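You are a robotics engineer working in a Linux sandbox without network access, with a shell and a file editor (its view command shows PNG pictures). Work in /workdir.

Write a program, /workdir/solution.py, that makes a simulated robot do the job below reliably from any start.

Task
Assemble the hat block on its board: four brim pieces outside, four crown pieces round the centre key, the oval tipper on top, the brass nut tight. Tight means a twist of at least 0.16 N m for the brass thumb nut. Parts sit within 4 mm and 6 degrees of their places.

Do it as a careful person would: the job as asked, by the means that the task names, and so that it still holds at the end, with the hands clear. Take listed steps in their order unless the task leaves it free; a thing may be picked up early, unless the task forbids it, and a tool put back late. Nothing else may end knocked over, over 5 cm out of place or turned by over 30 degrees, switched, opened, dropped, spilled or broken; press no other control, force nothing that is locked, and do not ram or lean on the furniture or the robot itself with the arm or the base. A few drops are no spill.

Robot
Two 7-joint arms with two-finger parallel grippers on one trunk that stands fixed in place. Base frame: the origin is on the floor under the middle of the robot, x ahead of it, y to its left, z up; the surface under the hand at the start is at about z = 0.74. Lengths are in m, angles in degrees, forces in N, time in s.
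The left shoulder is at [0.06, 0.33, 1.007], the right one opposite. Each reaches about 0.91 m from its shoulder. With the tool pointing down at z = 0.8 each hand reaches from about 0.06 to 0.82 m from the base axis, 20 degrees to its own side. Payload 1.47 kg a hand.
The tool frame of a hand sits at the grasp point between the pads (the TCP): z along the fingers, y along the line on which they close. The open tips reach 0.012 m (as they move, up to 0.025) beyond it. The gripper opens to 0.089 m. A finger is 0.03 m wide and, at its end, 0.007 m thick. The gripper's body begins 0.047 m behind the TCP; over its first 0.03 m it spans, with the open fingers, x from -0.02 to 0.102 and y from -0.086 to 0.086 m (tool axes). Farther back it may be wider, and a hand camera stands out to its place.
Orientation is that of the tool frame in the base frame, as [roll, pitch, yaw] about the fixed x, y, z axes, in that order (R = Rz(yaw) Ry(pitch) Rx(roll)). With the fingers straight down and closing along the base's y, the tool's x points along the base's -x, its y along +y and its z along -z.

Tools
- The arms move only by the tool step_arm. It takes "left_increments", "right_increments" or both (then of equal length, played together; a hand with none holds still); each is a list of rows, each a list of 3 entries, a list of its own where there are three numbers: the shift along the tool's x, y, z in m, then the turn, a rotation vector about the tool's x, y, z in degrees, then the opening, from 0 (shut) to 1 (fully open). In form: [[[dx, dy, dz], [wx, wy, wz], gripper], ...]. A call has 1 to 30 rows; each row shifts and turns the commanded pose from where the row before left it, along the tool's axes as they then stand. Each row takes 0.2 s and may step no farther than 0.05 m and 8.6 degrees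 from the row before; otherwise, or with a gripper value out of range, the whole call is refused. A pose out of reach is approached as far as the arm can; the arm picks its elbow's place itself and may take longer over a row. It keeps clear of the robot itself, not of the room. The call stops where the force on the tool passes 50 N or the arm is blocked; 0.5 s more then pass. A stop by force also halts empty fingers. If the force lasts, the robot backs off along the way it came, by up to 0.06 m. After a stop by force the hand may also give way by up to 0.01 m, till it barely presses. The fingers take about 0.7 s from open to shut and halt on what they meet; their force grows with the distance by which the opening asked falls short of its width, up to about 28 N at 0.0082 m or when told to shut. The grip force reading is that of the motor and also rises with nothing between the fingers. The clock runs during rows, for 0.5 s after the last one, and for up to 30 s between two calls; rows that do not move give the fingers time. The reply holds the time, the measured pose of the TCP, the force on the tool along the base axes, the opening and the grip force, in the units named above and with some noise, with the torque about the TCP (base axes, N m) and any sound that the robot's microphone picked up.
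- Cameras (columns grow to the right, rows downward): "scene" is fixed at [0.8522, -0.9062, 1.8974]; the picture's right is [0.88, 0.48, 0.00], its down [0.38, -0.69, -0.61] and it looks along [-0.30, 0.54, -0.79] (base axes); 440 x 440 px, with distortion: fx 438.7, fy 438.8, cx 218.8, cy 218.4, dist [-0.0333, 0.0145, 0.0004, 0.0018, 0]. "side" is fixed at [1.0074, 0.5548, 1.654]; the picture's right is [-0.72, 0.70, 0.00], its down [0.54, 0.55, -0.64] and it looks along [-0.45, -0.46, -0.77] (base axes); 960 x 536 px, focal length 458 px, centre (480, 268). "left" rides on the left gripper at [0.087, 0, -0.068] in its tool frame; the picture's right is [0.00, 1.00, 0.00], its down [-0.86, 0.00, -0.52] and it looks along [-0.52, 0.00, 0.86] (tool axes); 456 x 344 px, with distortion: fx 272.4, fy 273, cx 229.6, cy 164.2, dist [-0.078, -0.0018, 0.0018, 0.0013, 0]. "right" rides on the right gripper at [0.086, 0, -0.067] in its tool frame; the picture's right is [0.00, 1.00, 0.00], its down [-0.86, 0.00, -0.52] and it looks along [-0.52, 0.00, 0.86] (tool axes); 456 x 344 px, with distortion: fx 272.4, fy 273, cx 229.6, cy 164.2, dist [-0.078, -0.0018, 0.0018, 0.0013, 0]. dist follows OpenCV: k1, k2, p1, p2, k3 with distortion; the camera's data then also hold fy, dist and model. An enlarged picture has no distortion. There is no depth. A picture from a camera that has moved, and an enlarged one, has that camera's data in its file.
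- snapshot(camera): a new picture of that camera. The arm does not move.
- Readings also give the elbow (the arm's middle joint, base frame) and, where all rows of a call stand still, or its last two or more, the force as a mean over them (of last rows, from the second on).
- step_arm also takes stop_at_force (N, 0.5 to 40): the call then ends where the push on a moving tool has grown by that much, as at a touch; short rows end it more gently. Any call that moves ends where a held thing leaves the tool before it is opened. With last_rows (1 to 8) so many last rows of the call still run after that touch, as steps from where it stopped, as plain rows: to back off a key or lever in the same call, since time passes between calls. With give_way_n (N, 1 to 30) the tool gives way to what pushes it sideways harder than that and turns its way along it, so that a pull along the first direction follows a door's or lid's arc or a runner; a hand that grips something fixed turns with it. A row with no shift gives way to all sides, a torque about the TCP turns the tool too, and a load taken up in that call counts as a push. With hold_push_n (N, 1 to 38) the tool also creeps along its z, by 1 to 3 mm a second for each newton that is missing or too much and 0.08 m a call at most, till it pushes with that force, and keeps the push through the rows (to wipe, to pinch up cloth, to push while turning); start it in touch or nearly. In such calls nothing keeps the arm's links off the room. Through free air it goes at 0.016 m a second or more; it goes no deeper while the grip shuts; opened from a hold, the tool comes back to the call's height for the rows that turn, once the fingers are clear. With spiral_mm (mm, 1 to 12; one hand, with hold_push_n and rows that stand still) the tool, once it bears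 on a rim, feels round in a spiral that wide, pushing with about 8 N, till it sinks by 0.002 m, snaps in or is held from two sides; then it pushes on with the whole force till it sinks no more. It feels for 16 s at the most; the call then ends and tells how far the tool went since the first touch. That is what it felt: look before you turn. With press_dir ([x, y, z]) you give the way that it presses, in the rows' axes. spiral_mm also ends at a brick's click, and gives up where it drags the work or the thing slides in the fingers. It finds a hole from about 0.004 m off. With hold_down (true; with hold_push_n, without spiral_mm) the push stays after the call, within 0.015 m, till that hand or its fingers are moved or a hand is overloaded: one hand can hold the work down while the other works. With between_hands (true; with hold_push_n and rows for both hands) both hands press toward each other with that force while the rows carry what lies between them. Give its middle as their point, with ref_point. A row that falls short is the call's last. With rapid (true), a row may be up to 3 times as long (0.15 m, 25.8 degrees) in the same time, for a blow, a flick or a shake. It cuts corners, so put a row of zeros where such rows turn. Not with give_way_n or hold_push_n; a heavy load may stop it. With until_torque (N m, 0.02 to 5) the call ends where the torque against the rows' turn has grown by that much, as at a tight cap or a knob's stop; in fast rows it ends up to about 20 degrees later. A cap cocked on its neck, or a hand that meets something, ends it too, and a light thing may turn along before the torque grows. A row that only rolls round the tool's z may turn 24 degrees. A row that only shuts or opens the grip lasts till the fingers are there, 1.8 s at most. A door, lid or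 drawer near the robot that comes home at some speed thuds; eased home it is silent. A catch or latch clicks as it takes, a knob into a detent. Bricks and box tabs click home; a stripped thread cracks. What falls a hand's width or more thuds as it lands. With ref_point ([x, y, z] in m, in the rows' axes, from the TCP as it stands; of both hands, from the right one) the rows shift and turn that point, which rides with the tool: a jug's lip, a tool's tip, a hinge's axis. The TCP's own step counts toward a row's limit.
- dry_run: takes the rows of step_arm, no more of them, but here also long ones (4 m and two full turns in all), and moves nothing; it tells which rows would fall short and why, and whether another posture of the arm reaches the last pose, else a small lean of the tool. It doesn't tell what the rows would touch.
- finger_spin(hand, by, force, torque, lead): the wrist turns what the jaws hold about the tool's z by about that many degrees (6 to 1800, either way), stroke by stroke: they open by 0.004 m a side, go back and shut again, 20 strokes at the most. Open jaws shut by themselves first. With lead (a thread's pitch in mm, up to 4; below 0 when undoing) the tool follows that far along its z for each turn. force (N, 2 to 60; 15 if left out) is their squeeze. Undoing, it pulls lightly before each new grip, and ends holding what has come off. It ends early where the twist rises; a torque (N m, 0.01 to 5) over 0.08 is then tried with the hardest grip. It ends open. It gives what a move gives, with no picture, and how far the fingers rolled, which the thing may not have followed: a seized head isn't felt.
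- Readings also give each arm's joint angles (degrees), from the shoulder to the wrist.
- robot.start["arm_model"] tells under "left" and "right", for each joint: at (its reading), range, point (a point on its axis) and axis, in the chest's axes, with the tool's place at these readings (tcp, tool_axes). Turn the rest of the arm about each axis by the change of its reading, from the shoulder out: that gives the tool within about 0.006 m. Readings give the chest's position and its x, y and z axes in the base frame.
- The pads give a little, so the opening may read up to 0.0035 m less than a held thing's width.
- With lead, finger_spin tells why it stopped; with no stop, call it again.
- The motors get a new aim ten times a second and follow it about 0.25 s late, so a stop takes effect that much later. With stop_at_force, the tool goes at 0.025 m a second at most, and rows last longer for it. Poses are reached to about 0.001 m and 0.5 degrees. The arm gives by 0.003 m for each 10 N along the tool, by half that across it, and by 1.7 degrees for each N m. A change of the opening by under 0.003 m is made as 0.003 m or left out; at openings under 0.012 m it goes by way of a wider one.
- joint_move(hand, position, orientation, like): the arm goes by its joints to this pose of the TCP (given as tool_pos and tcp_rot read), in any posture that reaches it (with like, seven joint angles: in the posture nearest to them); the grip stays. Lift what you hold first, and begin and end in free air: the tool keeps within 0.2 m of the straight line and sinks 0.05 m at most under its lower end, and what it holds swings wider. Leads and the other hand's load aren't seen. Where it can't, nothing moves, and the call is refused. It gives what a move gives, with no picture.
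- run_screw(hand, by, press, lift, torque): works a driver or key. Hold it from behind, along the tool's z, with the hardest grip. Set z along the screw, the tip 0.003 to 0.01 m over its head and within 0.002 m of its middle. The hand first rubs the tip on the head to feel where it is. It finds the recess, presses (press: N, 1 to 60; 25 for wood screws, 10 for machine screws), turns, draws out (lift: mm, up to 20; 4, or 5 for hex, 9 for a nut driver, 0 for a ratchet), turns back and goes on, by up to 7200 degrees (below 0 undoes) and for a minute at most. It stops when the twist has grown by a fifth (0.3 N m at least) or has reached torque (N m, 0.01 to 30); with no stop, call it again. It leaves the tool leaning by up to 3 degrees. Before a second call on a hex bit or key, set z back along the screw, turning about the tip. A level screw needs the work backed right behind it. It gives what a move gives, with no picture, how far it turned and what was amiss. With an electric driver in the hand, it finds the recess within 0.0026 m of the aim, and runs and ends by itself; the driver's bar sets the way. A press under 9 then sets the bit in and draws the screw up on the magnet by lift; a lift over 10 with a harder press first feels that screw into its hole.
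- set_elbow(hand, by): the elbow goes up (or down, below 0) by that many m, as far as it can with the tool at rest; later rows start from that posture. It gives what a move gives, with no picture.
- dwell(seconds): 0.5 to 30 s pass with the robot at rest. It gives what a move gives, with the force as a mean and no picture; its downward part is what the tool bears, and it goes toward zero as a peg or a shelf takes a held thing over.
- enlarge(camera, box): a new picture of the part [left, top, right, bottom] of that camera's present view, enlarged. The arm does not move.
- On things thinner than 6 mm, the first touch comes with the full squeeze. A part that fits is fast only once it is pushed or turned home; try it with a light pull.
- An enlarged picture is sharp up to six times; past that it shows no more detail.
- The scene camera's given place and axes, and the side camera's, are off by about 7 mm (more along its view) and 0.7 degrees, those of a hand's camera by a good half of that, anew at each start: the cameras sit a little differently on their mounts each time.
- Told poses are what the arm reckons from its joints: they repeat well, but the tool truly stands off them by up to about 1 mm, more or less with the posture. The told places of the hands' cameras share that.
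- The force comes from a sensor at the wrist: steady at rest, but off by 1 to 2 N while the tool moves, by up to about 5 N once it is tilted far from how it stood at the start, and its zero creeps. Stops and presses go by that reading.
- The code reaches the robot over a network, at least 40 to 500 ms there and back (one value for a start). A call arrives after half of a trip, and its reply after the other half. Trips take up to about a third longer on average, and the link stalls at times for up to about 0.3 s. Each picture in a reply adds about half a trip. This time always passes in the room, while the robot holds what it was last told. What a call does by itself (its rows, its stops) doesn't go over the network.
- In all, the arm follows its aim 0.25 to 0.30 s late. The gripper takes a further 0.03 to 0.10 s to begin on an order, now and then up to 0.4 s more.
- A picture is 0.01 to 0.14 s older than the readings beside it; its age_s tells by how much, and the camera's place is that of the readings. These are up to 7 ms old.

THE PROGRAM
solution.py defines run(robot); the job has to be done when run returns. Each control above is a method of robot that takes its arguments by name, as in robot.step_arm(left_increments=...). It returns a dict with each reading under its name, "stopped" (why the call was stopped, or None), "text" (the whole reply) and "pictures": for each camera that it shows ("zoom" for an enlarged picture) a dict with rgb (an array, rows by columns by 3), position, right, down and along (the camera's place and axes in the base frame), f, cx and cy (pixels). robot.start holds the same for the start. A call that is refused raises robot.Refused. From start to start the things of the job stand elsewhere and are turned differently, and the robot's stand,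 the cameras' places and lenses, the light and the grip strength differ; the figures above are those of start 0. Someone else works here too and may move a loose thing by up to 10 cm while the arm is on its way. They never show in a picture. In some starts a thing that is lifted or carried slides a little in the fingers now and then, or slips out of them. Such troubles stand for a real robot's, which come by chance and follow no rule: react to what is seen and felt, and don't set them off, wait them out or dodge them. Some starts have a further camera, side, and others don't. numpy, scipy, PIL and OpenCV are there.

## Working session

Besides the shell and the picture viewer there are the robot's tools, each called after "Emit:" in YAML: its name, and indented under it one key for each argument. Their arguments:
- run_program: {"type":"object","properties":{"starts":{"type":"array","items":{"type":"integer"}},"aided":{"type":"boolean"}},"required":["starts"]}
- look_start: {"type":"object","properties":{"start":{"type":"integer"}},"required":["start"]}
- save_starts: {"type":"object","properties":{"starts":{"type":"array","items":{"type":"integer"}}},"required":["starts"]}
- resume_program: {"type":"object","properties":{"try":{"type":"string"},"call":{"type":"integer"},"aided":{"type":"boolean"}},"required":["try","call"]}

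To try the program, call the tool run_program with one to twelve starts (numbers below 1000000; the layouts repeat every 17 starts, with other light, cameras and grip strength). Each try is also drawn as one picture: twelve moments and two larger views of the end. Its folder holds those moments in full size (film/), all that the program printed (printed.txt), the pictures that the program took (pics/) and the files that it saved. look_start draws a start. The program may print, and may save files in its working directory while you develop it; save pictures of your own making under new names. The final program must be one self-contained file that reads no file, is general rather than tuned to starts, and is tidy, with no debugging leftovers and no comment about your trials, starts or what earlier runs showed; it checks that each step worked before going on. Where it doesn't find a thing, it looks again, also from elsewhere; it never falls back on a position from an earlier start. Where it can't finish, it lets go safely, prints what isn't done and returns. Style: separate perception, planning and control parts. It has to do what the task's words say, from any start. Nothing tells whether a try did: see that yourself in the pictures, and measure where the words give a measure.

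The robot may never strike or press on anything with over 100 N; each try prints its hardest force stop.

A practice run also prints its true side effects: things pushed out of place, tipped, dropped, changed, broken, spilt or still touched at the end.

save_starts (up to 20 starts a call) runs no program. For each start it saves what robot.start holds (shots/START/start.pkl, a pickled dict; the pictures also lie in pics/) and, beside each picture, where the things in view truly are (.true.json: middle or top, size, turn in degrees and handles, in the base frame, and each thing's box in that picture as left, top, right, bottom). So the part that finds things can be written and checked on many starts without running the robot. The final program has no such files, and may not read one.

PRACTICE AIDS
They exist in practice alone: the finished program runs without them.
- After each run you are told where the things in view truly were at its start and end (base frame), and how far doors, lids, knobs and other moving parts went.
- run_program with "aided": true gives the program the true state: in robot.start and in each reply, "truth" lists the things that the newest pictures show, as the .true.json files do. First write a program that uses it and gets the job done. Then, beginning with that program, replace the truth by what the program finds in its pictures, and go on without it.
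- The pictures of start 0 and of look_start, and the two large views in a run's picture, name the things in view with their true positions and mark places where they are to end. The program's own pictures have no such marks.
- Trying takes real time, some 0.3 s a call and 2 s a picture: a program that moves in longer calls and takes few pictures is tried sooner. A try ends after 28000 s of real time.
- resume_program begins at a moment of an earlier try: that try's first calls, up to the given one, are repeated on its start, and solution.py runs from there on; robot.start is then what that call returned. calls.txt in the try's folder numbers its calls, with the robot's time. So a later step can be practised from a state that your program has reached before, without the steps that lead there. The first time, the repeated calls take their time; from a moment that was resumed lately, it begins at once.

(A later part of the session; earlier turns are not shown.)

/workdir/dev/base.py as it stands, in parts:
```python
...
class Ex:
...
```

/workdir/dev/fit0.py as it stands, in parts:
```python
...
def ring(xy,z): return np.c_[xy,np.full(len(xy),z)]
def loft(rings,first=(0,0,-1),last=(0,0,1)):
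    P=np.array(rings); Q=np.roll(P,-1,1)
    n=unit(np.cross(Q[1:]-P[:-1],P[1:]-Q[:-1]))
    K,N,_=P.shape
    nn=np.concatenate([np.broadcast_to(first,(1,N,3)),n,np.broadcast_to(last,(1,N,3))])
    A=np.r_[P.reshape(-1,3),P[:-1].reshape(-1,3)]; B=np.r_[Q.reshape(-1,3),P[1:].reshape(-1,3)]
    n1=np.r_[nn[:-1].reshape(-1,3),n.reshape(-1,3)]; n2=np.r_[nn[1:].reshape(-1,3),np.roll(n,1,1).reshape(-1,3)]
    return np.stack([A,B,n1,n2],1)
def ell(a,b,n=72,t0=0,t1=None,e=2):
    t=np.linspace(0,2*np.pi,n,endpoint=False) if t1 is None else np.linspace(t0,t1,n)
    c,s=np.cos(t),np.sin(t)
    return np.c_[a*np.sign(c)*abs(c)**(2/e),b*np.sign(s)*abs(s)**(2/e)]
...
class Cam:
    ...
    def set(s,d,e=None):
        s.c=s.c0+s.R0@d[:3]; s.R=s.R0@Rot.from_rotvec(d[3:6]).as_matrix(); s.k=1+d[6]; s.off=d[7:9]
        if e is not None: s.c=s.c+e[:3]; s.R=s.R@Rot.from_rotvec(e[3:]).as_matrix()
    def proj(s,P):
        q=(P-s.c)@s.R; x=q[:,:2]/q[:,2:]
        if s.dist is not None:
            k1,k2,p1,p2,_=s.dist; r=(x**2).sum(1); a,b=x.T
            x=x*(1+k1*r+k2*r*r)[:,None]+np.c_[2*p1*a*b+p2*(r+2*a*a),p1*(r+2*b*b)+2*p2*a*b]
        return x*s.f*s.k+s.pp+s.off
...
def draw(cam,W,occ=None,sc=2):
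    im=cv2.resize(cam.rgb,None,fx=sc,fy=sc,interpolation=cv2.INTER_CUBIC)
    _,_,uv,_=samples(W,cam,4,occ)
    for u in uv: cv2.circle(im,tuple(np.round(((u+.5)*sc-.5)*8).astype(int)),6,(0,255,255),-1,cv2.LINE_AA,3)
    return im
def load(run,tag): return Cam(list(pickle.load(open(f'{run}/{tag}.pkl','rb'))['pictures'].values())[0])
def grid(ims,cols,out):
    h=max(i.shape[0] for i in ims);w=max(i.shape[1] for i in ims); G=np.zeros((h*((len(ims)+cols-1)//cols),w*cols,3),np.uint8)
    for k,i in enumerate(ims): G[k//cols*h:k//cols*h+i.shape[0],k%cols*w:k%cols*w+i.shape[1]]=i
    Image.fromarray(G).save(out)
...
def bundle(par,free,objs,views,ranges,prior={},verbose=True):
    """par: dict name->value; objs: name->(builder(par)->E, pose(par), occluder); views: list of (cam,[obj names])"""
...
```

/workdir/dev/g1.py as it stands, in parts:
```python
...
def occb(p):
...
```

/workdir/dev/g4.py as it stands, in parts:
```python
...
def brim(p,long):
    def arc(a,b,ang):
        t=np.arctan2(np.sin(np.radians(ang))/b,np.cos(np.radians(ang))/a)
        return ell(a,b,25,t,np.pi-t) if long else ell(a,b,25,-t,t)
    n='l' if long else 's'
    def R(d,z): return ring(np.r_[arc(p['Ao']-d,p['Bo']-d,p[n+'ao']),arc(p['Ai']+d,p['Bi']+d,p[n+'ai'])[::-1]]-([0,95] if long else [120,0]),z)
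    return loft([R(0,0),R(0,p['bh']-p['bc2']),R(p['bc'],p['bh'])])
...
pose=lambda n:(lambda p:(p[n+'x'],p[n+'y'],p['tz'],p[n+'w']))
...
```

View /workdir/m2.png

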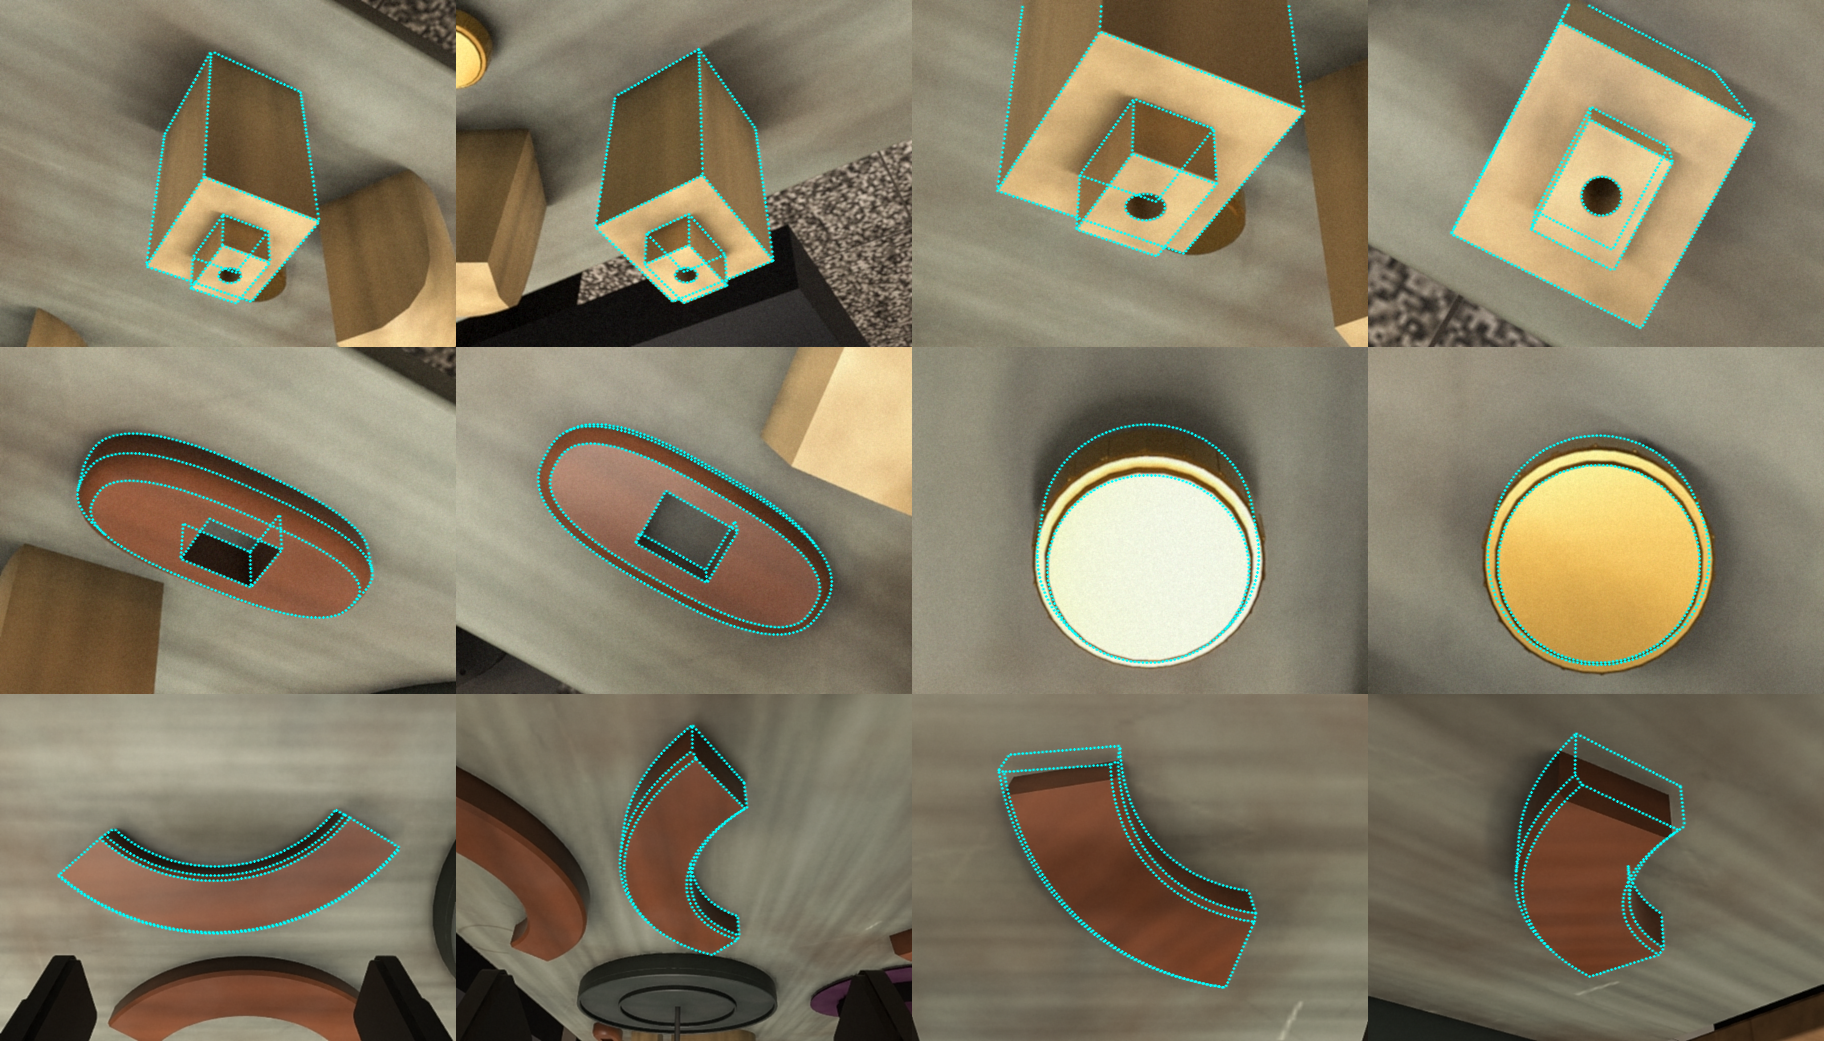

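```bash
cd /workdir/dev; cat > g5.py <<'EOF'
from g4 import *
from g3 import board
from g1 import rod, occb
pc=pickle.load(open('pc.pkl','rb'))
p=pc['left']; p.update(sao=30,sai=28.7,sw=-47,sx=753,sy=477)
objs=dict(l=(lambda p:brim(p,1),pose('l'),None),s=(lambda p:brim(p,0),pose('s'),None))
V=[(load(r,f'lb{k}'),['l']) for r in(r4,r5) for k in range(4)]+[(load(r4,f'sb{k}'),['s']) for k in range(3)]+[(load(r5,f'sb{k}'),['s']) for k in range(2)]
p,W=bundle(p,'sx sy sw'.split(),objs,V,[8,6,5,4,3,2],verbose=False)
p,W=bundle(p,cam+'tz lx ly lw sx sy sw lao lai sao sai Ao Bo Ai Bi bh bc bc2'.split(),objs,V,[3,3,2,2,1.5,1,1,1,.7,.7])
ims=[draw(V[k][0],W[V[k][1][0]],None,1) for k in(8,11)]
for a,b,n in((p['Ao'],p['Bo'],'o'),(p['Ai'],p['Bi'],'i')):
    for s in 'ls':
        ang=p[s+'a'+n]; t=np.arctan2(np.sin(np.radians(ang))/b,np.cos(np.radians(ang))/a); print(s,n,np.degrees(t).round(2),(a*np.cos(t)).round(2),(b*np.sin(t)).round(2))
bp=dict(bx=480,by=47.2,byaw=-90,ao=154.5,bo=138.5,wo=4,zt=22,zo=30,co=.8,ai=98,bi=82,wi=3,zi=29,ci=.8,rs=4,rt=4,zth=138,ztop=154,ct=.8)
for h,p in(('left',p),('right',pc['right'])):
    p=dict(p,**bp); p['bz']=p['tz']
    bpose=lambda p:(p['bx'],p['by'],p['bz'],p['byaw'])
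    ob=dict(b=(board,bpose,occb),r=(rod,bpose,None))
    views=[(load(r5,f'{h}_t{k}'),['r']) for k in range(8)]
    p,W=bundle(p,['bx','by','zth','ztop','rt','ct'],ob,views,[4,3,2,2,1,1,.5])
    views=[(load(r5,f'{h}_l{k}_{j}{i}'),['b']) for k in(2,5,7) for j in range(2) for i in range(2)]
    if h=='left': views+=[(load(r4,f'lip{k}_{j}'),['b']) for k in(0,3) for j in range(6)]
    best=[]
    for zt,zo,zi in((22,30,29),(24,32,31),(24,31,30)):
        q,W=bundle(dict(p,zt=zt,zo=zo,zi=zi),['ao','bo','zt','zo','ai','bi','zi'],ob,views,[1.5,1,1,1],verbose=False)
        q,W=bundle(q,['bx','by','byaw','ao','bo','wo','zt','zo','co','ai','bi','wi','zi','ci'],ob,views,[1,1,.7,.5,.5])
    if h=='left': ims+=[draw(views[k][0],np.r_[W['b'],W['r']],occb(q),1.) for k in(0,1,2,3,4,5,12,14,15,17)]
grid(ims,4,'../m2.png')
EOF
python3 g5.py
```

```text
n 3954 med 0.106 inl 0.939 wob [0.1  0.06 0.08] 0.21
{'cx': 0.86, 'cy': -4.17, 'cz': 5.16, 'rx': 8.32, 'ry': 2.68, 'rz': -1.36, 'tz': 740.52, 'lx': 488.35, 'ly': 375.9, 'lw': 94.83, 'sx': 753.64, 'sy': 477.14, 'sw': -47.03, 'lao': 31.07, 'lai': 29.71, 'sao': 30.55, 'sai': 29.21, 'Ao': 152.42, 'Bo': 136.39, 'Ai': 102.63, 'Bi': 86.52, 'bh': 22.95, 'bc': 2.97, 'bc2': 3.1}
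l o 33.95 126.43 76.18
s o 33.41 127.24 75.1
l i 34.1 84.99 48.5
s i 33.55 85.54 47.82
n 1010 med 0.225 inl 0.848 wob [0.11 0.1  0.04] 0.26
{'bx': 480.0, 'by': 47.52, 'zth': 138.43, 'ztop': 154.09, 'rt': 3.97, 'ct': 0.97}
n 6682 med 0.261 inl 0.792 wob [0.16 0.12 0.1 ] 0.55
{'bx': 479.96, 'by': 47.53, 'byaw': -89.57, 'ao': 154.32, 'bo': 138.41, 'wo': 4.24, 'zt': 19.95, 'zo': 29.68, 'co': 1.02, 'ai': 98.68, 'bi': 82.29, 'wi': 2.56, 'zi': 28.66, 'ci': 1.02}
n 4968 med 0.205 inl 0.88 wob [0.16 0.15 0.12] 0.39
{'bx': 479.88, 'by': 47.4, 'byaw': -89.75, 'ao': 153.91, 'bo': 137.72, 'wo': 4.92, 'zt': 26.26, 'zo': 32.41, 'co': 1.0, 'ai': 98.12, 'bi': 82.12, 'wi': 3.5, 'zi': 29.78, 'ci': 0.98}
n 5851 med 0.224 inl 0.804 wob [0.13 0.14 0.07] 0.3
{'bx': 479.93, 'by': 47.51, 'byaw': -89.8, 'ao': 154.2, 'bo': 138.6, 'wo': 4.84, 'zt': 25.6, 'zo': 31.78, 'co': 0.99, 'ai': 98.63, 'bi': 82.77, 'wi': 2.52, 'zi': 29.05, 'ci': 1.0}
n 902 med 0.437 inl 0.733 wob [0.08 0.08 0.03] 0.17
{'bx': 479.98, 'by': 47.23, 'zth': 138.04, 'ztop': 153.13, 'rt': 3.95, 'ct': 0.9}
n 3018 med 0.633 inl 0.619 wob [0.09 0.05 0.08] 0.2
{'bx': 479.69, 'by': 47.16, 'byaw': -88.84, 'ao': 154.47, 'bo': 138.65, 'wo': 4.25, 'zt': 22.1, 'zo': 28.98, 'co': 1.0, 'ai': 98.87, 'bi': 82.52, 'wi': 1.93, 'zi': 27.68, 'ci': 0.71}
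n 2427 med 0.599 inl 0.635 wob [0.04 0.07 0.08] 0.22
{'bx': 479.9, 'by': 46.97, 'byaw': -89.47, 'ao': 153.05, 'bo': 138.41, 'wo': 4.6, 'zt': 24.74, 'zo': 29.7, 'co': 1.39, 'ai': 97.71, 'bi': 82.58, 'wi': 2.92, 'zi': 29.38, 'ci': 0.87}
n 2955 med 0.601 inl 0.635 wob [0.08 0.11 0.11] 0.3
{'bx': 479.65, 'by': 47.28, 'byaw': -89.84, 'ao': 154.64, 'bo': 138.49, 'wo': 4.12, 'zt': 24.3, 'zo': 28.85, 'co': 0.93, 'ai': 97.9, 'bi': 83.07, 'wi': 2.23, 'zi': 28.07, 'ci': 0.27}
```

View /workdir/m2.png

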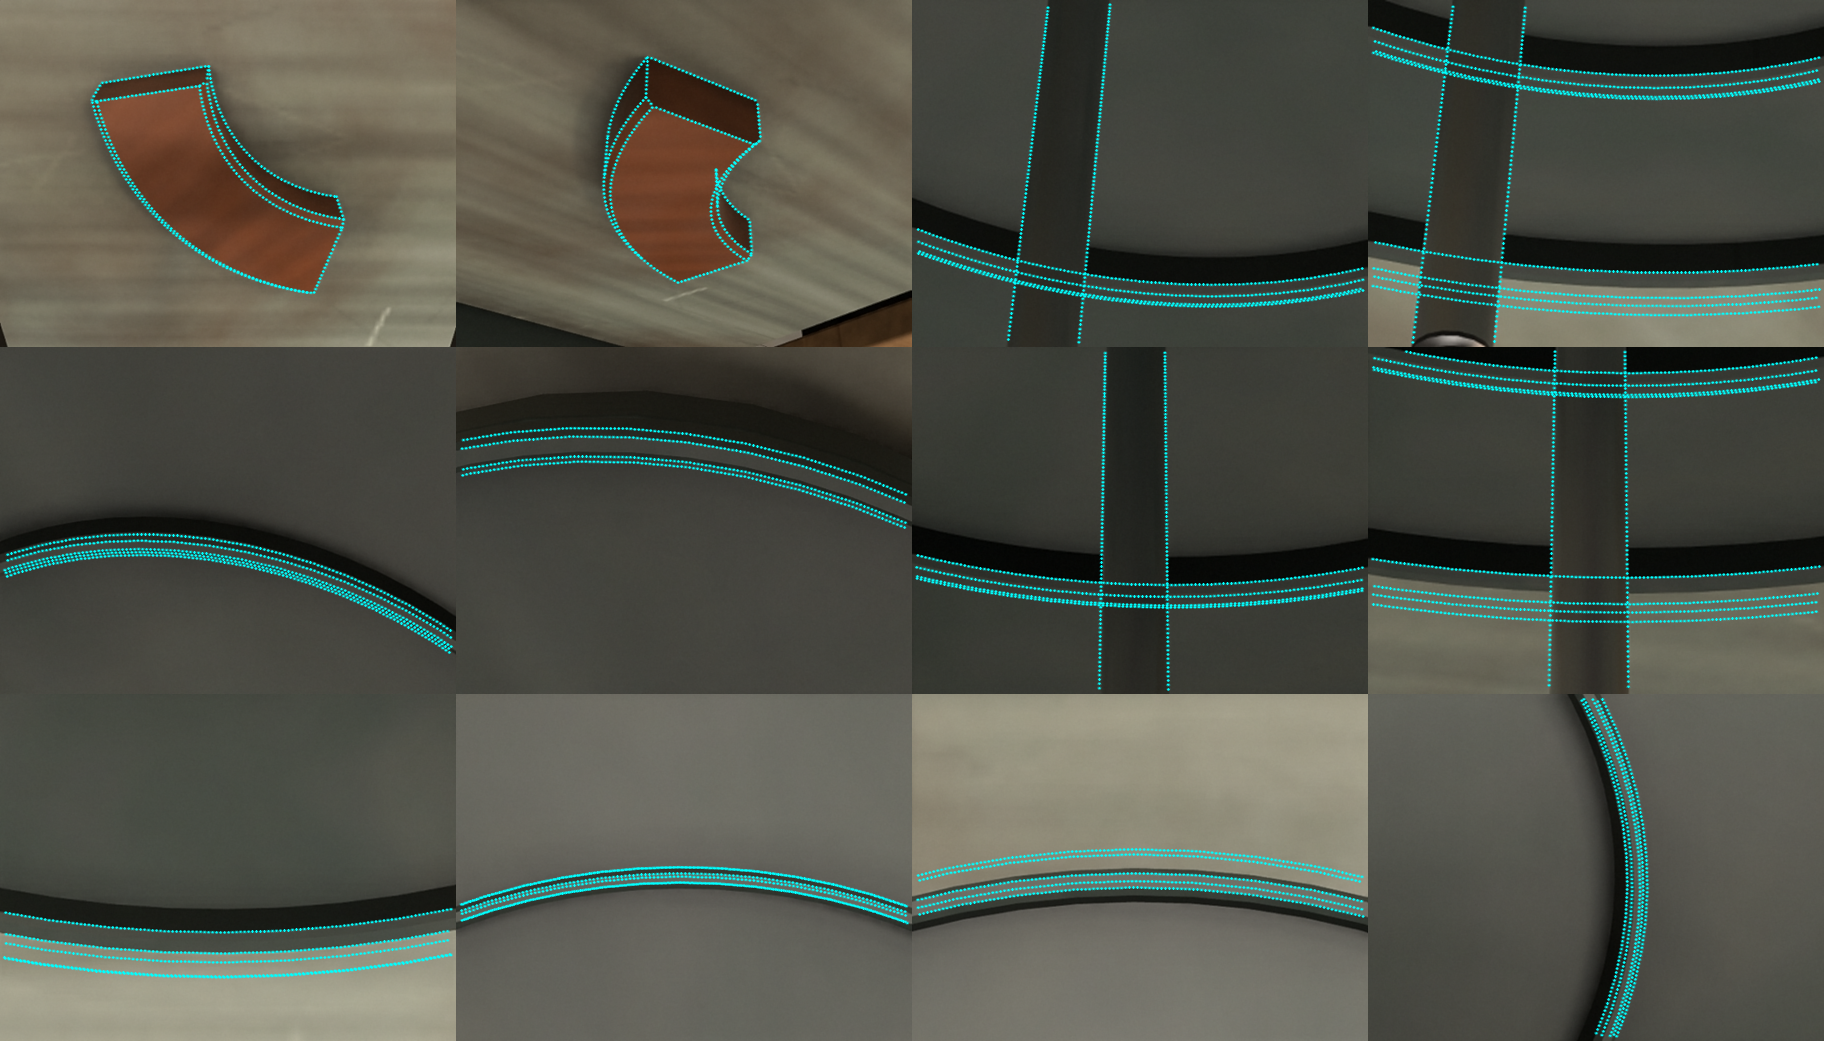

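```bash
cd /workdir/dev; cat > g6.py <<'EOF'
from g4 import *
d=np.array([.86,-4.17,5.16,8.32,2.68,-1.36,0,0,0])*1e-3
cams=[load(r5,f'left_l{k}_{j}{i}') for k in(2,5,7) for j in range(2) for i in range(2)]+[load(r4,f'lip{k}_{j}') for k in(0,3) for j in range(6)]
G=[]
for c in cams:
    c.set(d); im=np.sqrt(np.exp(c.img)); g=np.sqrt((cv2.Sobel(im,-1,1,0)**2+cv2.Sobel(im,-1,0,1)**2).sum(2)); G.append(np.minimum(g,3))
out=[]
for a,b in((154.5,138.5),(98.5,82.5)):
    ds=np.arange(-6,10,.1); zs=np.arange(32,12,-.1); H=np.zeros((len(zs),len(ds)));N=H.copy()
    for t in np.radians(np.arange(0,360,4)):
        D,Z=np.meshgrid(ds,zs); P=np.stack([480+(b+D)*np.sin(t),47.5-(a+D)*np.cos(t),740.5+Z],-1).reshape(-1,3)*1e-3
        for c,g in zip(cams,G):
            uv=c.proj(P[[0,-1]])
            if (uv<0).any() or (uv>[455,346]).any(): continue
            uv=c.proj(P).astype(np.float32).reshape(len(zs),len(ds),2); H+=cv2.remap(g,uv[...,0],uv[...,1],1); N+=1
    H/=N; im=cv2.applyColorMap((255*(H-H.min())/np.ptp(H)).astype(np.uint8),cv2.COLORMAP_INFERNO)[...,::-1]; im=cv2.resize(im,None,fx=3,fy=3)
    for x in range(-6,10,2):
        cv2.putText(im,str(x),((x+6)*30,595),0,.4,(0,255,255))
        for z in range(14,32,2): cv2.circle(im,((x+6)*30,(32-z)*30),1,(0,255,255),-1); cv2.putText(im,str(z),(0,(32-z)*30),0,.4,(0,255,255))
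    out.append(im)
grid(out,2,'../m2.png')
EOF
python3 g6.py
```

```text
(no output)
```

View /workdir/m2.png

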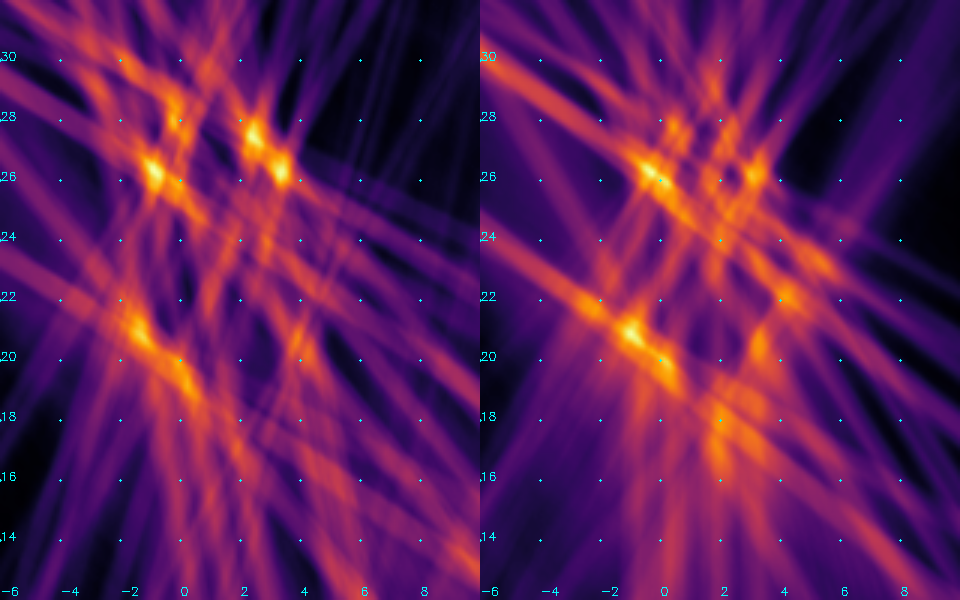

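```bash
cd /workdir/dev; cat > g7.py <<'EOF'
from g4 import *
from g3 import board
from g1 import rod, occb
pc=pickle.load(open('pc.pkl','rb'))
bp=dict(bx=480,by=47.4,byaw=-90,ao=153.6,bo=137.6,wo=4.2,zt=20.2,zo=27.3,co=1,ai=98.1,bi=82.1,wi=3.5,zi=27.3,ci=1,rs=4,rt=4,zth=138.4,ztop=154,ct=1)
pl=dict(pc['left'],cx=.86,cy=-4.17,cz=5.16,rx=8.32,ry=2.68,rz=-1.36,tz=740.5)
for h,p in(('left',pl),('right',pc['right'])):
    p=dict(p,**bp); p['bz']=p['tz']
    bpose=lambda p:(p['bx'],p['by'],p['bz'],p['byaw'])
    ob=dict(b=(board,bpose,occb),r=(rod,bpose,None))
    views=[(load(r5,f'{h}_t{k}'),['r']) for k in range(8)]+[(load(r5,f'{h}_b{k}'),['r','b']) for k in range(8)]
    views+=[(load(r5,f'{h}_l{k}_{j}{i}'),['b']) for k in(2,5,7) for j in range(2) for i in range(2)]
    if h=='left': views+=[(load(r4,f'lip{k}_{j}'),['b']) for k in(0,3) for j in range(6)]
    q,W=bundle(p,cam+['bx','by','bz','byaw'],ob,views,[1.5,1,1,1,.7])
    q,W=bundle(q,cam+['bx','by','byaw','ao','bo','wo','zt','zo','co','ai','bi','wi','zi','ci','zth','ztop'],ob,views,[.7,.5,.5,.5])
ZS=np.array([0,20,40,55,65,75,82,88,93,96.5,99,100.])
def crown(p,long):
    R=[]
    for k,z in enumerate(ZS):
        a=p[f'a{k}']; b=p[f'b{k}']
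        if long: t=np.arcsin(min(.999,p['y0']/b)); xy=ell(a,b,25,t,np.pi-t)-[0,54]
        else: t=np.arcsin(min(.999,p['y1']/b)); xy=np.r_[ell(a,b,11,-t,t),[[p['x0'],p['y1']],[p['x0'],-p['y1']]]]-[63.5,0]
        R.append(ring(xy,z))
    return loft(R)
p=dict(pc['right'],y0=27.5,y1=27,x0=30.5,lx=631,ly=-454,lw=15,sx=350,sy=-347,sw=151)
for k,z in enumerate(ZS):
    s=1 if z<45 else .45+.55*np.sqrt(1-((z-45)/55.01)**2); p[f'a{k}']=97*s; p[f'b{k}']=81*s
objs=dict(l=(lambda p:crown(p,1),pose('l'),None),s=(lambda p:crown(p,0),pose('s'),None))
V=[(load(r4,f'lc{k}'),['l']) for k in range(5)]+[(load(r4,f'sc{k}'),['s']) for k in range(5)]
p,W=bundle(p,'lx ly lw sx sy sw'.split(),objs,V,[6,5,4])
sh=[f'{c}{k}' for c in 'ab' for k in range(len(ZS))]
p,W=bundle(p,'lx ly lw sx sy sw x0 y1'.split()+sh,objs,V,[8,6,6,5,4,3,3,2,2,1.5,1,1],prior={k:.5 for k in sh})
grid([draw(v[0],W[v[1][0]],None,1) for v in V],4,'../m2.png')
EOF
python3 g7.py
```

```text
n 21968 med 0.28 inl 0.856 wob [0.12 0.12 0.09] 0.33
{'cx': 0.5, 'cy': -4.22, 'cz': 5.64, 'rx': 8.68, 'ry': 3.38, 'rz': -1.91, 'bx': 479.98, 'by': 47.39, 'bz': 740.28, 'byaw': -89.66}
n 21903 med 0.187 inl 0.863 wob [0.12 0.13 0.09] 0.27
{'cx': 0.56, 'cy': -4.32, 'cz': 5.72, 'rx': 8.38, 'ry': 3.18, 'rz': -1.8, 'bx': 479.97, 'by': 47.39, 'byaw': -89.7, 'ao': 153.54, 'bo': 137.56, 'wo': 4.25, 'zt': 20.36, 'zo': 27.3, 'co': 1.01, 'ai': 97.98, 'bi': 81.98, 'wi': 3.58, 'zi': 27.32, 'ci': 1.02, 'zth': 138.2, 'ztop': 153.84}
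n 15721 med 0.528 inl 0.735 wob [0.1  0.11 0.08] 0.26
{'cx': 0.03, 'cy': -0.16, 'cz': -11.23, 'rx': 11.74, 'ry': -0.02, 'rz': 1.11, 'bx': 479.88, 'by': 47.05, 'bz': 738.39, 'byaw': -89.89}
n 15553 med 0.435 inl 0.749 wob [0.1  0.09 0.08] 0.28
{'cx': 0.35, 'cy': -0.32, 'cz': -13.1, 'rx': 10.7, 'ry': -0.81, 'rz': 1.34, 'bx': 479.88, 'by': 46.91, 'byaw': -89.97, 'ao': 154.46, 'bo': 138.45, 'wo': 4.29, 'zt': 20.6, 'zo': 27.52, 'co': 1.01, 'ai': 98.57, 'bi': 82.39, 'wi': 3.6, 'zi': 27.54, 'ci': 1.04, 'zth': 138.98, 'ztop': 154.79}
n 1768 med 0.696 inl 0.603 wob [0.02 0.04 0.01] 0.08
{'lx': 631.02, 'ly': -452.56, 'lw': 15.6, 'sx': 350.28, 'sy': -346.42, 'sw': 151.86}
n 1727 med 0.362 inl 0.768 wob [0.03 0.09 0.02] 0.17
{'lx': 631.09, 'ly': -452.59, 'lw': 15.68, 'sx': 350.4, 'sy': -346.56, 'sw': 151.71, 'x0': 30.64, 'y1': 27.25, 'a0': 97.33, 'a1': 97.15, 'a2': 96.58, 'a3': 95.41, 'a4': 94.38, 'a5': 91.64, 'a6': 85.17, 'a7': 78.87, 'a8': 70.79, 'a9': 63.52, 'a10': 55.43, 'a11': 45.34, 'b0': 80.82, 'b1': 81.43, 'b2': 80.91, 'b3': 80.17, 'b4': 78.76, 'b5': 77.9, 'b6': 70.69, 'b7': 65.67, 'b8': 58.57, 'b9': 52.61, 'b10': 46.04, 'b11': 38.19}
```

View /workdir/m2.png

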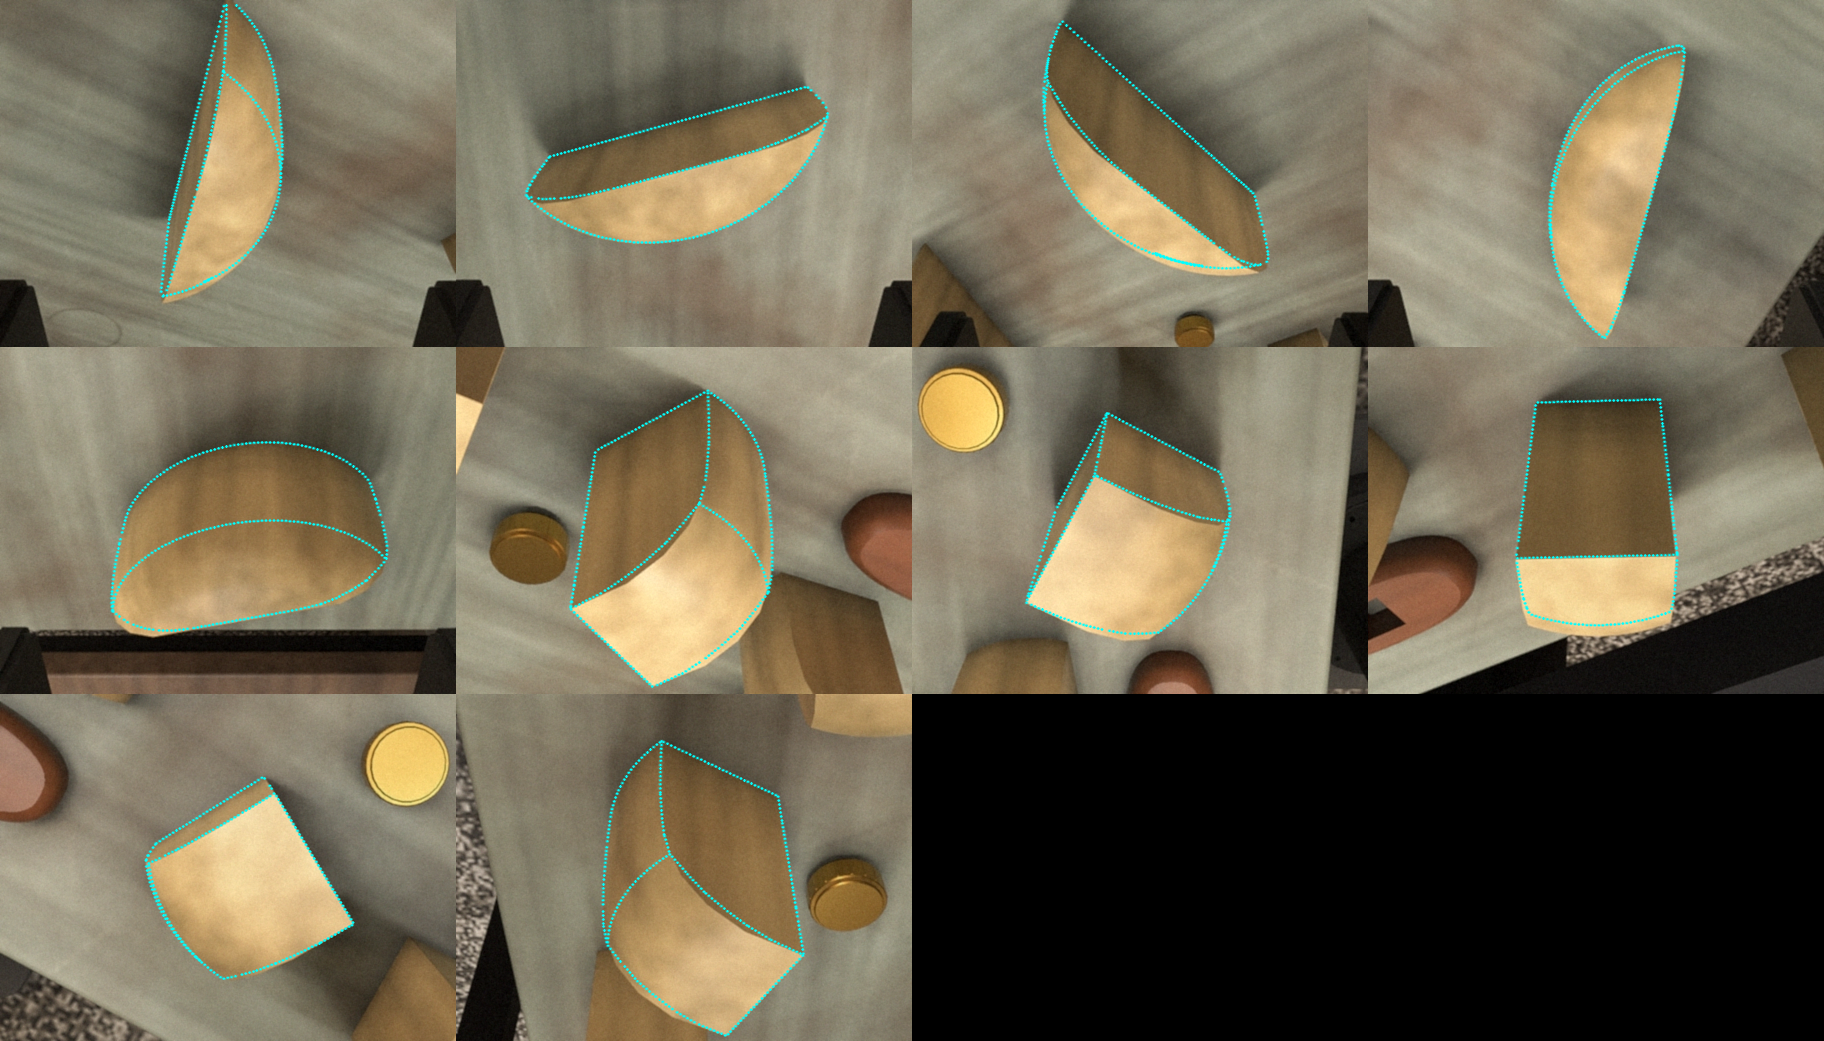

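```bash
cd /workdir/dev; cat > g8.py <<'EOF'
from g4 import *
pc=pickle.load(open('pc.pkl','rb'))['right']
d=np.array([pc[k] for k in cam]+[0,0,0])*1e-3
ims=[]
for tag,(x,y,w),yy,off in(('sc0',(350.4,-346.56,151.5),27,(63.5,0)),('sc4',(350.4,-346.56,151.5),-27,(63.5,0)),('lc2',(631.09,-452.59,15.6),27.5,(0,54))):
    c=load(r4,tag); c.set(d)
    X,Z=np.meshgrid(np.arange(20,105,1/6),np.arange(110,-5,-1/6))
    for sg in((1,) if tag[0]=='s' else (-1,)):
        P=np.stack([sg*X-off[0],0*X+yy-off[1],Z],-1).reshape(-1,3)@Rot.from_euler('z',w,degrees=True).as_matrix().T+[x,y,pc['tz']]
        uv=c.proj(P*1e-3).astype(np.float32).reshape(*X.shape,2); im=cv2.remap(c.rgb,uv[...,0],uv[...,1],cv2.INTER_CUBIC)
        for a in range(20,105,10):
            cv2.putText(im,str(a),((a-20)*6,685),0,.4,(0,255,255))
            for z in range(0,110,10): cv2.circle(im,((a-20)*6,(110-z)*6),1,(0,255,255),-1); cv2.putText(im,str(z),(0,(110-z)*6),0,.4,(0,255,255))
        ims.append(im)
grid(ims,3,'../m2.png')
EOF
python3 g8.py
```

```text
(no output)
```

View /workdir/m2.png

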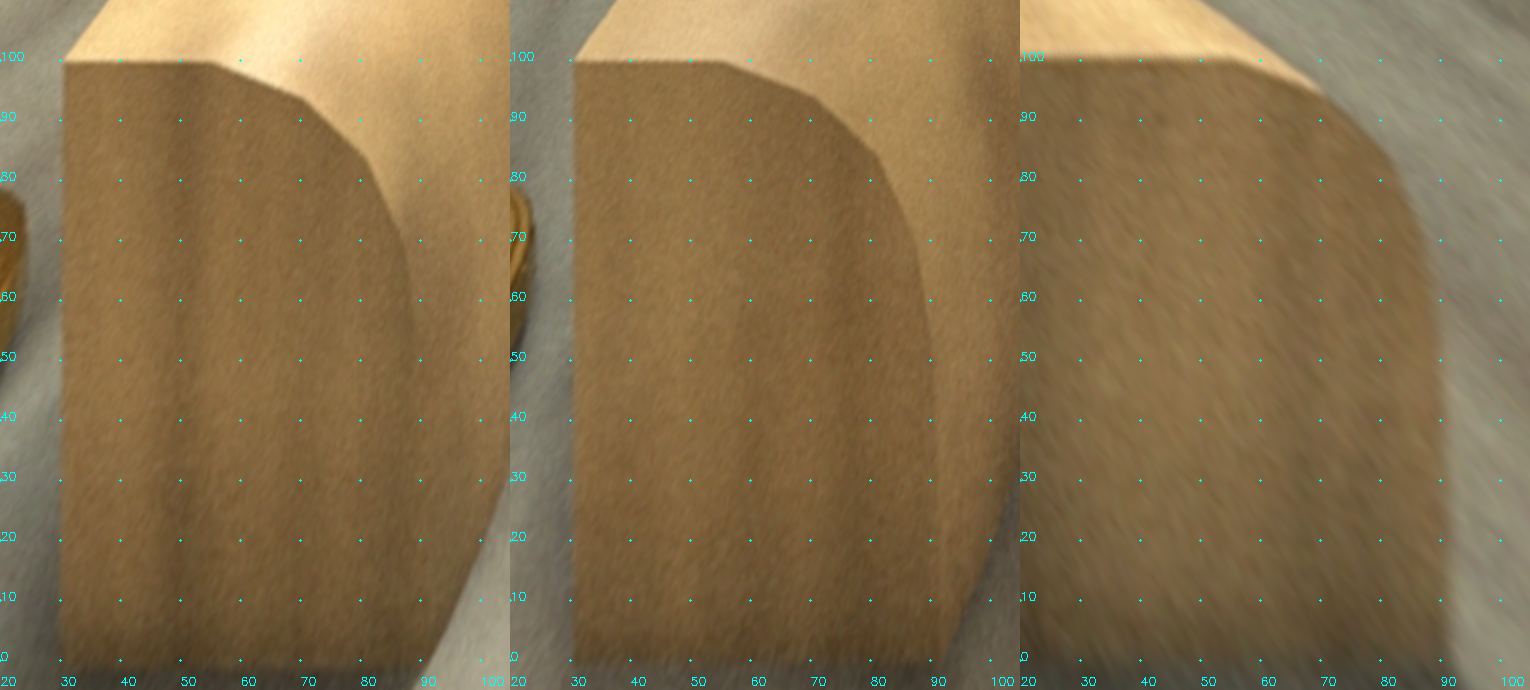

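```bash
cd /workdir/dev; cat > g9.py <<'EOF'
from g4 import *
pc=pickle.load(open('pc.pkl','rb'))
ZS=np.array([0,25,50,70,84,94,100.]); S=[1,.995,.986,.957,.9,.8,.66]
def crown(p,long):
    R=[]
    for k,z in enumerate(ZS):
        a=p[f'a{k}']; b=p[f'b{k}']
        if long: t=np.arcsin(min(.999,p['y0']/b)); xy=ell(a,b,25,t,np.pi-t)-[0,54]
        else: t=np.arcsin(min(.999,p['y1']/b)); xy=np.r_[ell(a,b,11,-t,t),[[p['x0'],p['y1']],[p['x0'],-p['y1']]]]-[63.5,0]
        R.append(ring(xy,z*p['H']/100))
    return loft(R)
p=dict(pc['right'],H=100,y0=27.5,y1=27,x0=30.5,lx=631,ly=-453,lw=15.5,sx=350.4,sy=-346.5,sw=151.5)
for k,s in enumerate(S): p[f'a{k}']=97*s; p[f'b{k}']=81*s
objs=dict(l=(lambda p:crown(p,1),pose('l'),None),s=(lambda p:crown(p,0),pose('s'),None),k=(key,pose('k'),occk),p=(tipper,pose('p'),occt))
V=[(load(r4,f'lc{k}'),['l']) for k in range(5)]+[(load(r4,f'sc{k}'),['s']) for k in range(5)]
V2=[(load(r4,f'key{k}'),['k']) for k in range(5)]+[(load(r4,f'tp{k}'),['p']) for k in range(5)]+[(load(r4,f'keytop{k}'),['k']) for k in range(5)]
p.update(ka0=30,kb0=27,ka=30,kb=27,kh=100,th=117)
p,W=bundle(p,cam+'tz kx ky kw px py pw lx ly lw sx sy sw'.split(),objs,V+V2,[4,3,2,1,1])
sh=[f'{c}{k}' for c in 'ab' for k in range(len(ZS))]
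p,W=bundle(p,cam+'tz kx ky kw px py pw lx ly lw sx sy sw x0 y1 H kb kb0 ka0 ta tb ta1 tb1 ha hb pa pb pe ph pc ph1 kr'.split()+sh,objs,V+V2,[2,1.5,1,1,1,.7,.7],prior={k:.5 for k in sh})
grid([draw(V[k][0],W[V[k][1][0]],None,1) for k in (0,2,5,7)],4,'../m2.png')
EOF
python3 g9.py
```

```text
n 6759 med 0.355 inl 0.821 wob [0.08 0.1  0.07] 0.28
{'cx': -0.98, 'cy': -1.78, 'cz': -10.67, 'rx': 8.86, 'ry': 2.32, 'rz': -5.0, 'tz': 738.14, 'kx': 331.76, 'ky': -468.2, 'kw': -176.82, 'px': 335.24, 'py': -198.33, 'pw': 90.66, 'lx': 631.42, 'ly': -452.36, 'lw': 15.75, 'sx': 350.25, 'sy': -346.34, 'sw': 151.82}
n 6637 med 0.229 inl 0.872 wob [0.09 0.1  0.07] 0.29
{'cx': -0.7, 'cy': -1.98, 'cz': -12.1, 'rx': 8.17, 'ry': 1.5, 'rz': -2.71, 'tz': 738.16, 'kx': 331.82, 'ky': -468.21, 'kw': -176.99, 'px': 335.23, 'py': -198.35, 'pw': 90.52, 'lx': 631.06, 'ly': -452.74, 'lw': 15.62, 'sx': 350.71, 'sy': -346.63, 'sw': 151.6, 'x0': 30.83, 'y1': 27.27, 'H': 100.55, 'kb': 27.07, 'kb0': 26.82, 'ka0': 30.11, 'ta': 14.97, 'tb': 10.89, 'ta1': 14.79, 'tb1': 10.84, 'ha': 15.68, 'hb': 11.66, 'pa': 62.26, 'pb': 26.04, 'pe': 26.65, 'ph': 20.91, 'pc': 5.83, 'ph1': 12.58, 'kr': 4.6, 'a0': 97.69, 'a1': 97.49, 'a2': 96.53, 'a3': 93.82, 'a4': 87.97, 'a5': 78.25, 'a6': 64.24, 'b0': 81.16, 'b1': 81.47, 'b2': 80.71, 'b3': 78.33, 'b4': 73.41, 'b5': 65.46, 'b6': 53.91}
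```

View /workdir/m2.png

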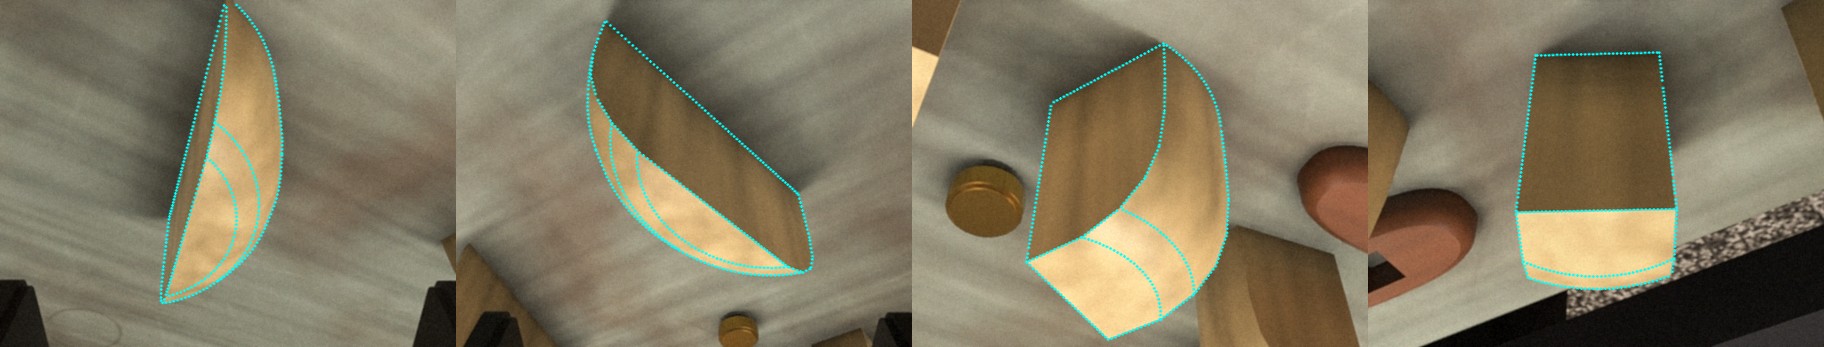

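```bash
cd /workdir
cat dev/base.py > solution.py; cat >> solution.py <<'EOF'

def run(robot):
    e = Ex(robot); h='left'
    def rep(tag,r,ref=None):
        e.last=r; p,R=e.pose(h)
        print(tag,'t',r['time'],'p',np.round((p-ref)*1e3,1),'rot',r[h+'_tcp_rot'],'F',r[h+'_wrist_force'],r[h+'_ft_torque'],'gap',r[h+'_finger_gap'],r[h+'_finger_force'],r['stopped'])
    def step(rows,**k): return robot.step_arm(left_increments=rows,**k)
    P=np.array([0.62,0.55,0.85])
    r=robot.joint_move(hand=h,position=P.tolist(),orientation=[180,0,21],like=[-21,30,0,80,0,80,0]); rep('jm',r,P); print(r['text'])
    Z=[0,0,0]
    for i in range(3): rep('zero',step([[Z,Z,1]]),P)
    rep('dwell',robot.dwell(seconds=1),P)
    for i in range(6): rep('x.5',step([[[.0005,0,0],Z,1]]),P)
    for i in range(4): rep('x-.5',step([[[-.0005,0,0],Z,1]]),P)
    for i in range(4): rep('y.3',step([[[0,.0003,0],Z,1]]),P)
    for i in range(3): rep('w.3',step([[Z,[.3,0,0],1]]),P)
    for i in range(3): rep('w-.3',step([[Z,[-.3,0,0],1]]),P)
    for i in range(4): rep('z10',step([[[0,0,.005],Z,1]]*2),P)
    rep('z30',step([[[0,0,.03],Z,1]]),P); rep('zero',step([[Z,Z,1]]),P)
    rep('shut',step([[Z,Z,0.3]]),P)
    r=step([[[0,0,.002],Z,.3]]*20,stop_at_force=3); rep('touch',r,P); print(r['text'])
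    rep('dwell',robot.dwell(seconds=.5),P)
    rep('zero',step([[Z,Z,.3]]*3),P)
    rep('up',step([[[0,0,-.01],Z,.3]]),P)
    r=step([[[0,0,.005],Z,.3]]*4,stop_at_force=3); rep('touch',r,P)
    rep('zero',step([[Z,Z,.3]]*3),P)
    rep('up',step([[[0,0,-.01],Z,.3]]),P)
    r=step([[[0,0,.001],Z,.3]]*16,stop_at_force=2); rep('touch',r,P)
    rep('up',step([[[0,0,-.04],Z,.3]]*4),P)
    for g in (0,.2,.5,.55,.58,.6,.8,1): rep(f'g{g}',step([[Z,Z,g]]),P)
    P=np.array([0.35,0.35,0.95])
    r=robot.joint_move(hand=h,position=P.tolist(),orientation=[180,0,150],like=[0,-20,0,120,0,60,150]); rep('jm',r,P); print(r[h+'_joint angles'])
    r=robot.joint_move(hand=h,position=P.tolist(),orientation=[180,0,-150],like=[0,-20,0,120,0,60,-150]); rep('jm',r,P); print(r[h+'_joint angles'])
    r=step([[Z,[0,0,-8],1]]*30); rep('turn',r,P); print(r[h+'_joint angles'])
    r=step([[Z,[0,0,24],1]]*10); rep('turn',r,P); print(r[h+'_joint angles'])
    print('.\n'*1200)
EOF
```

```text
(no output)
```

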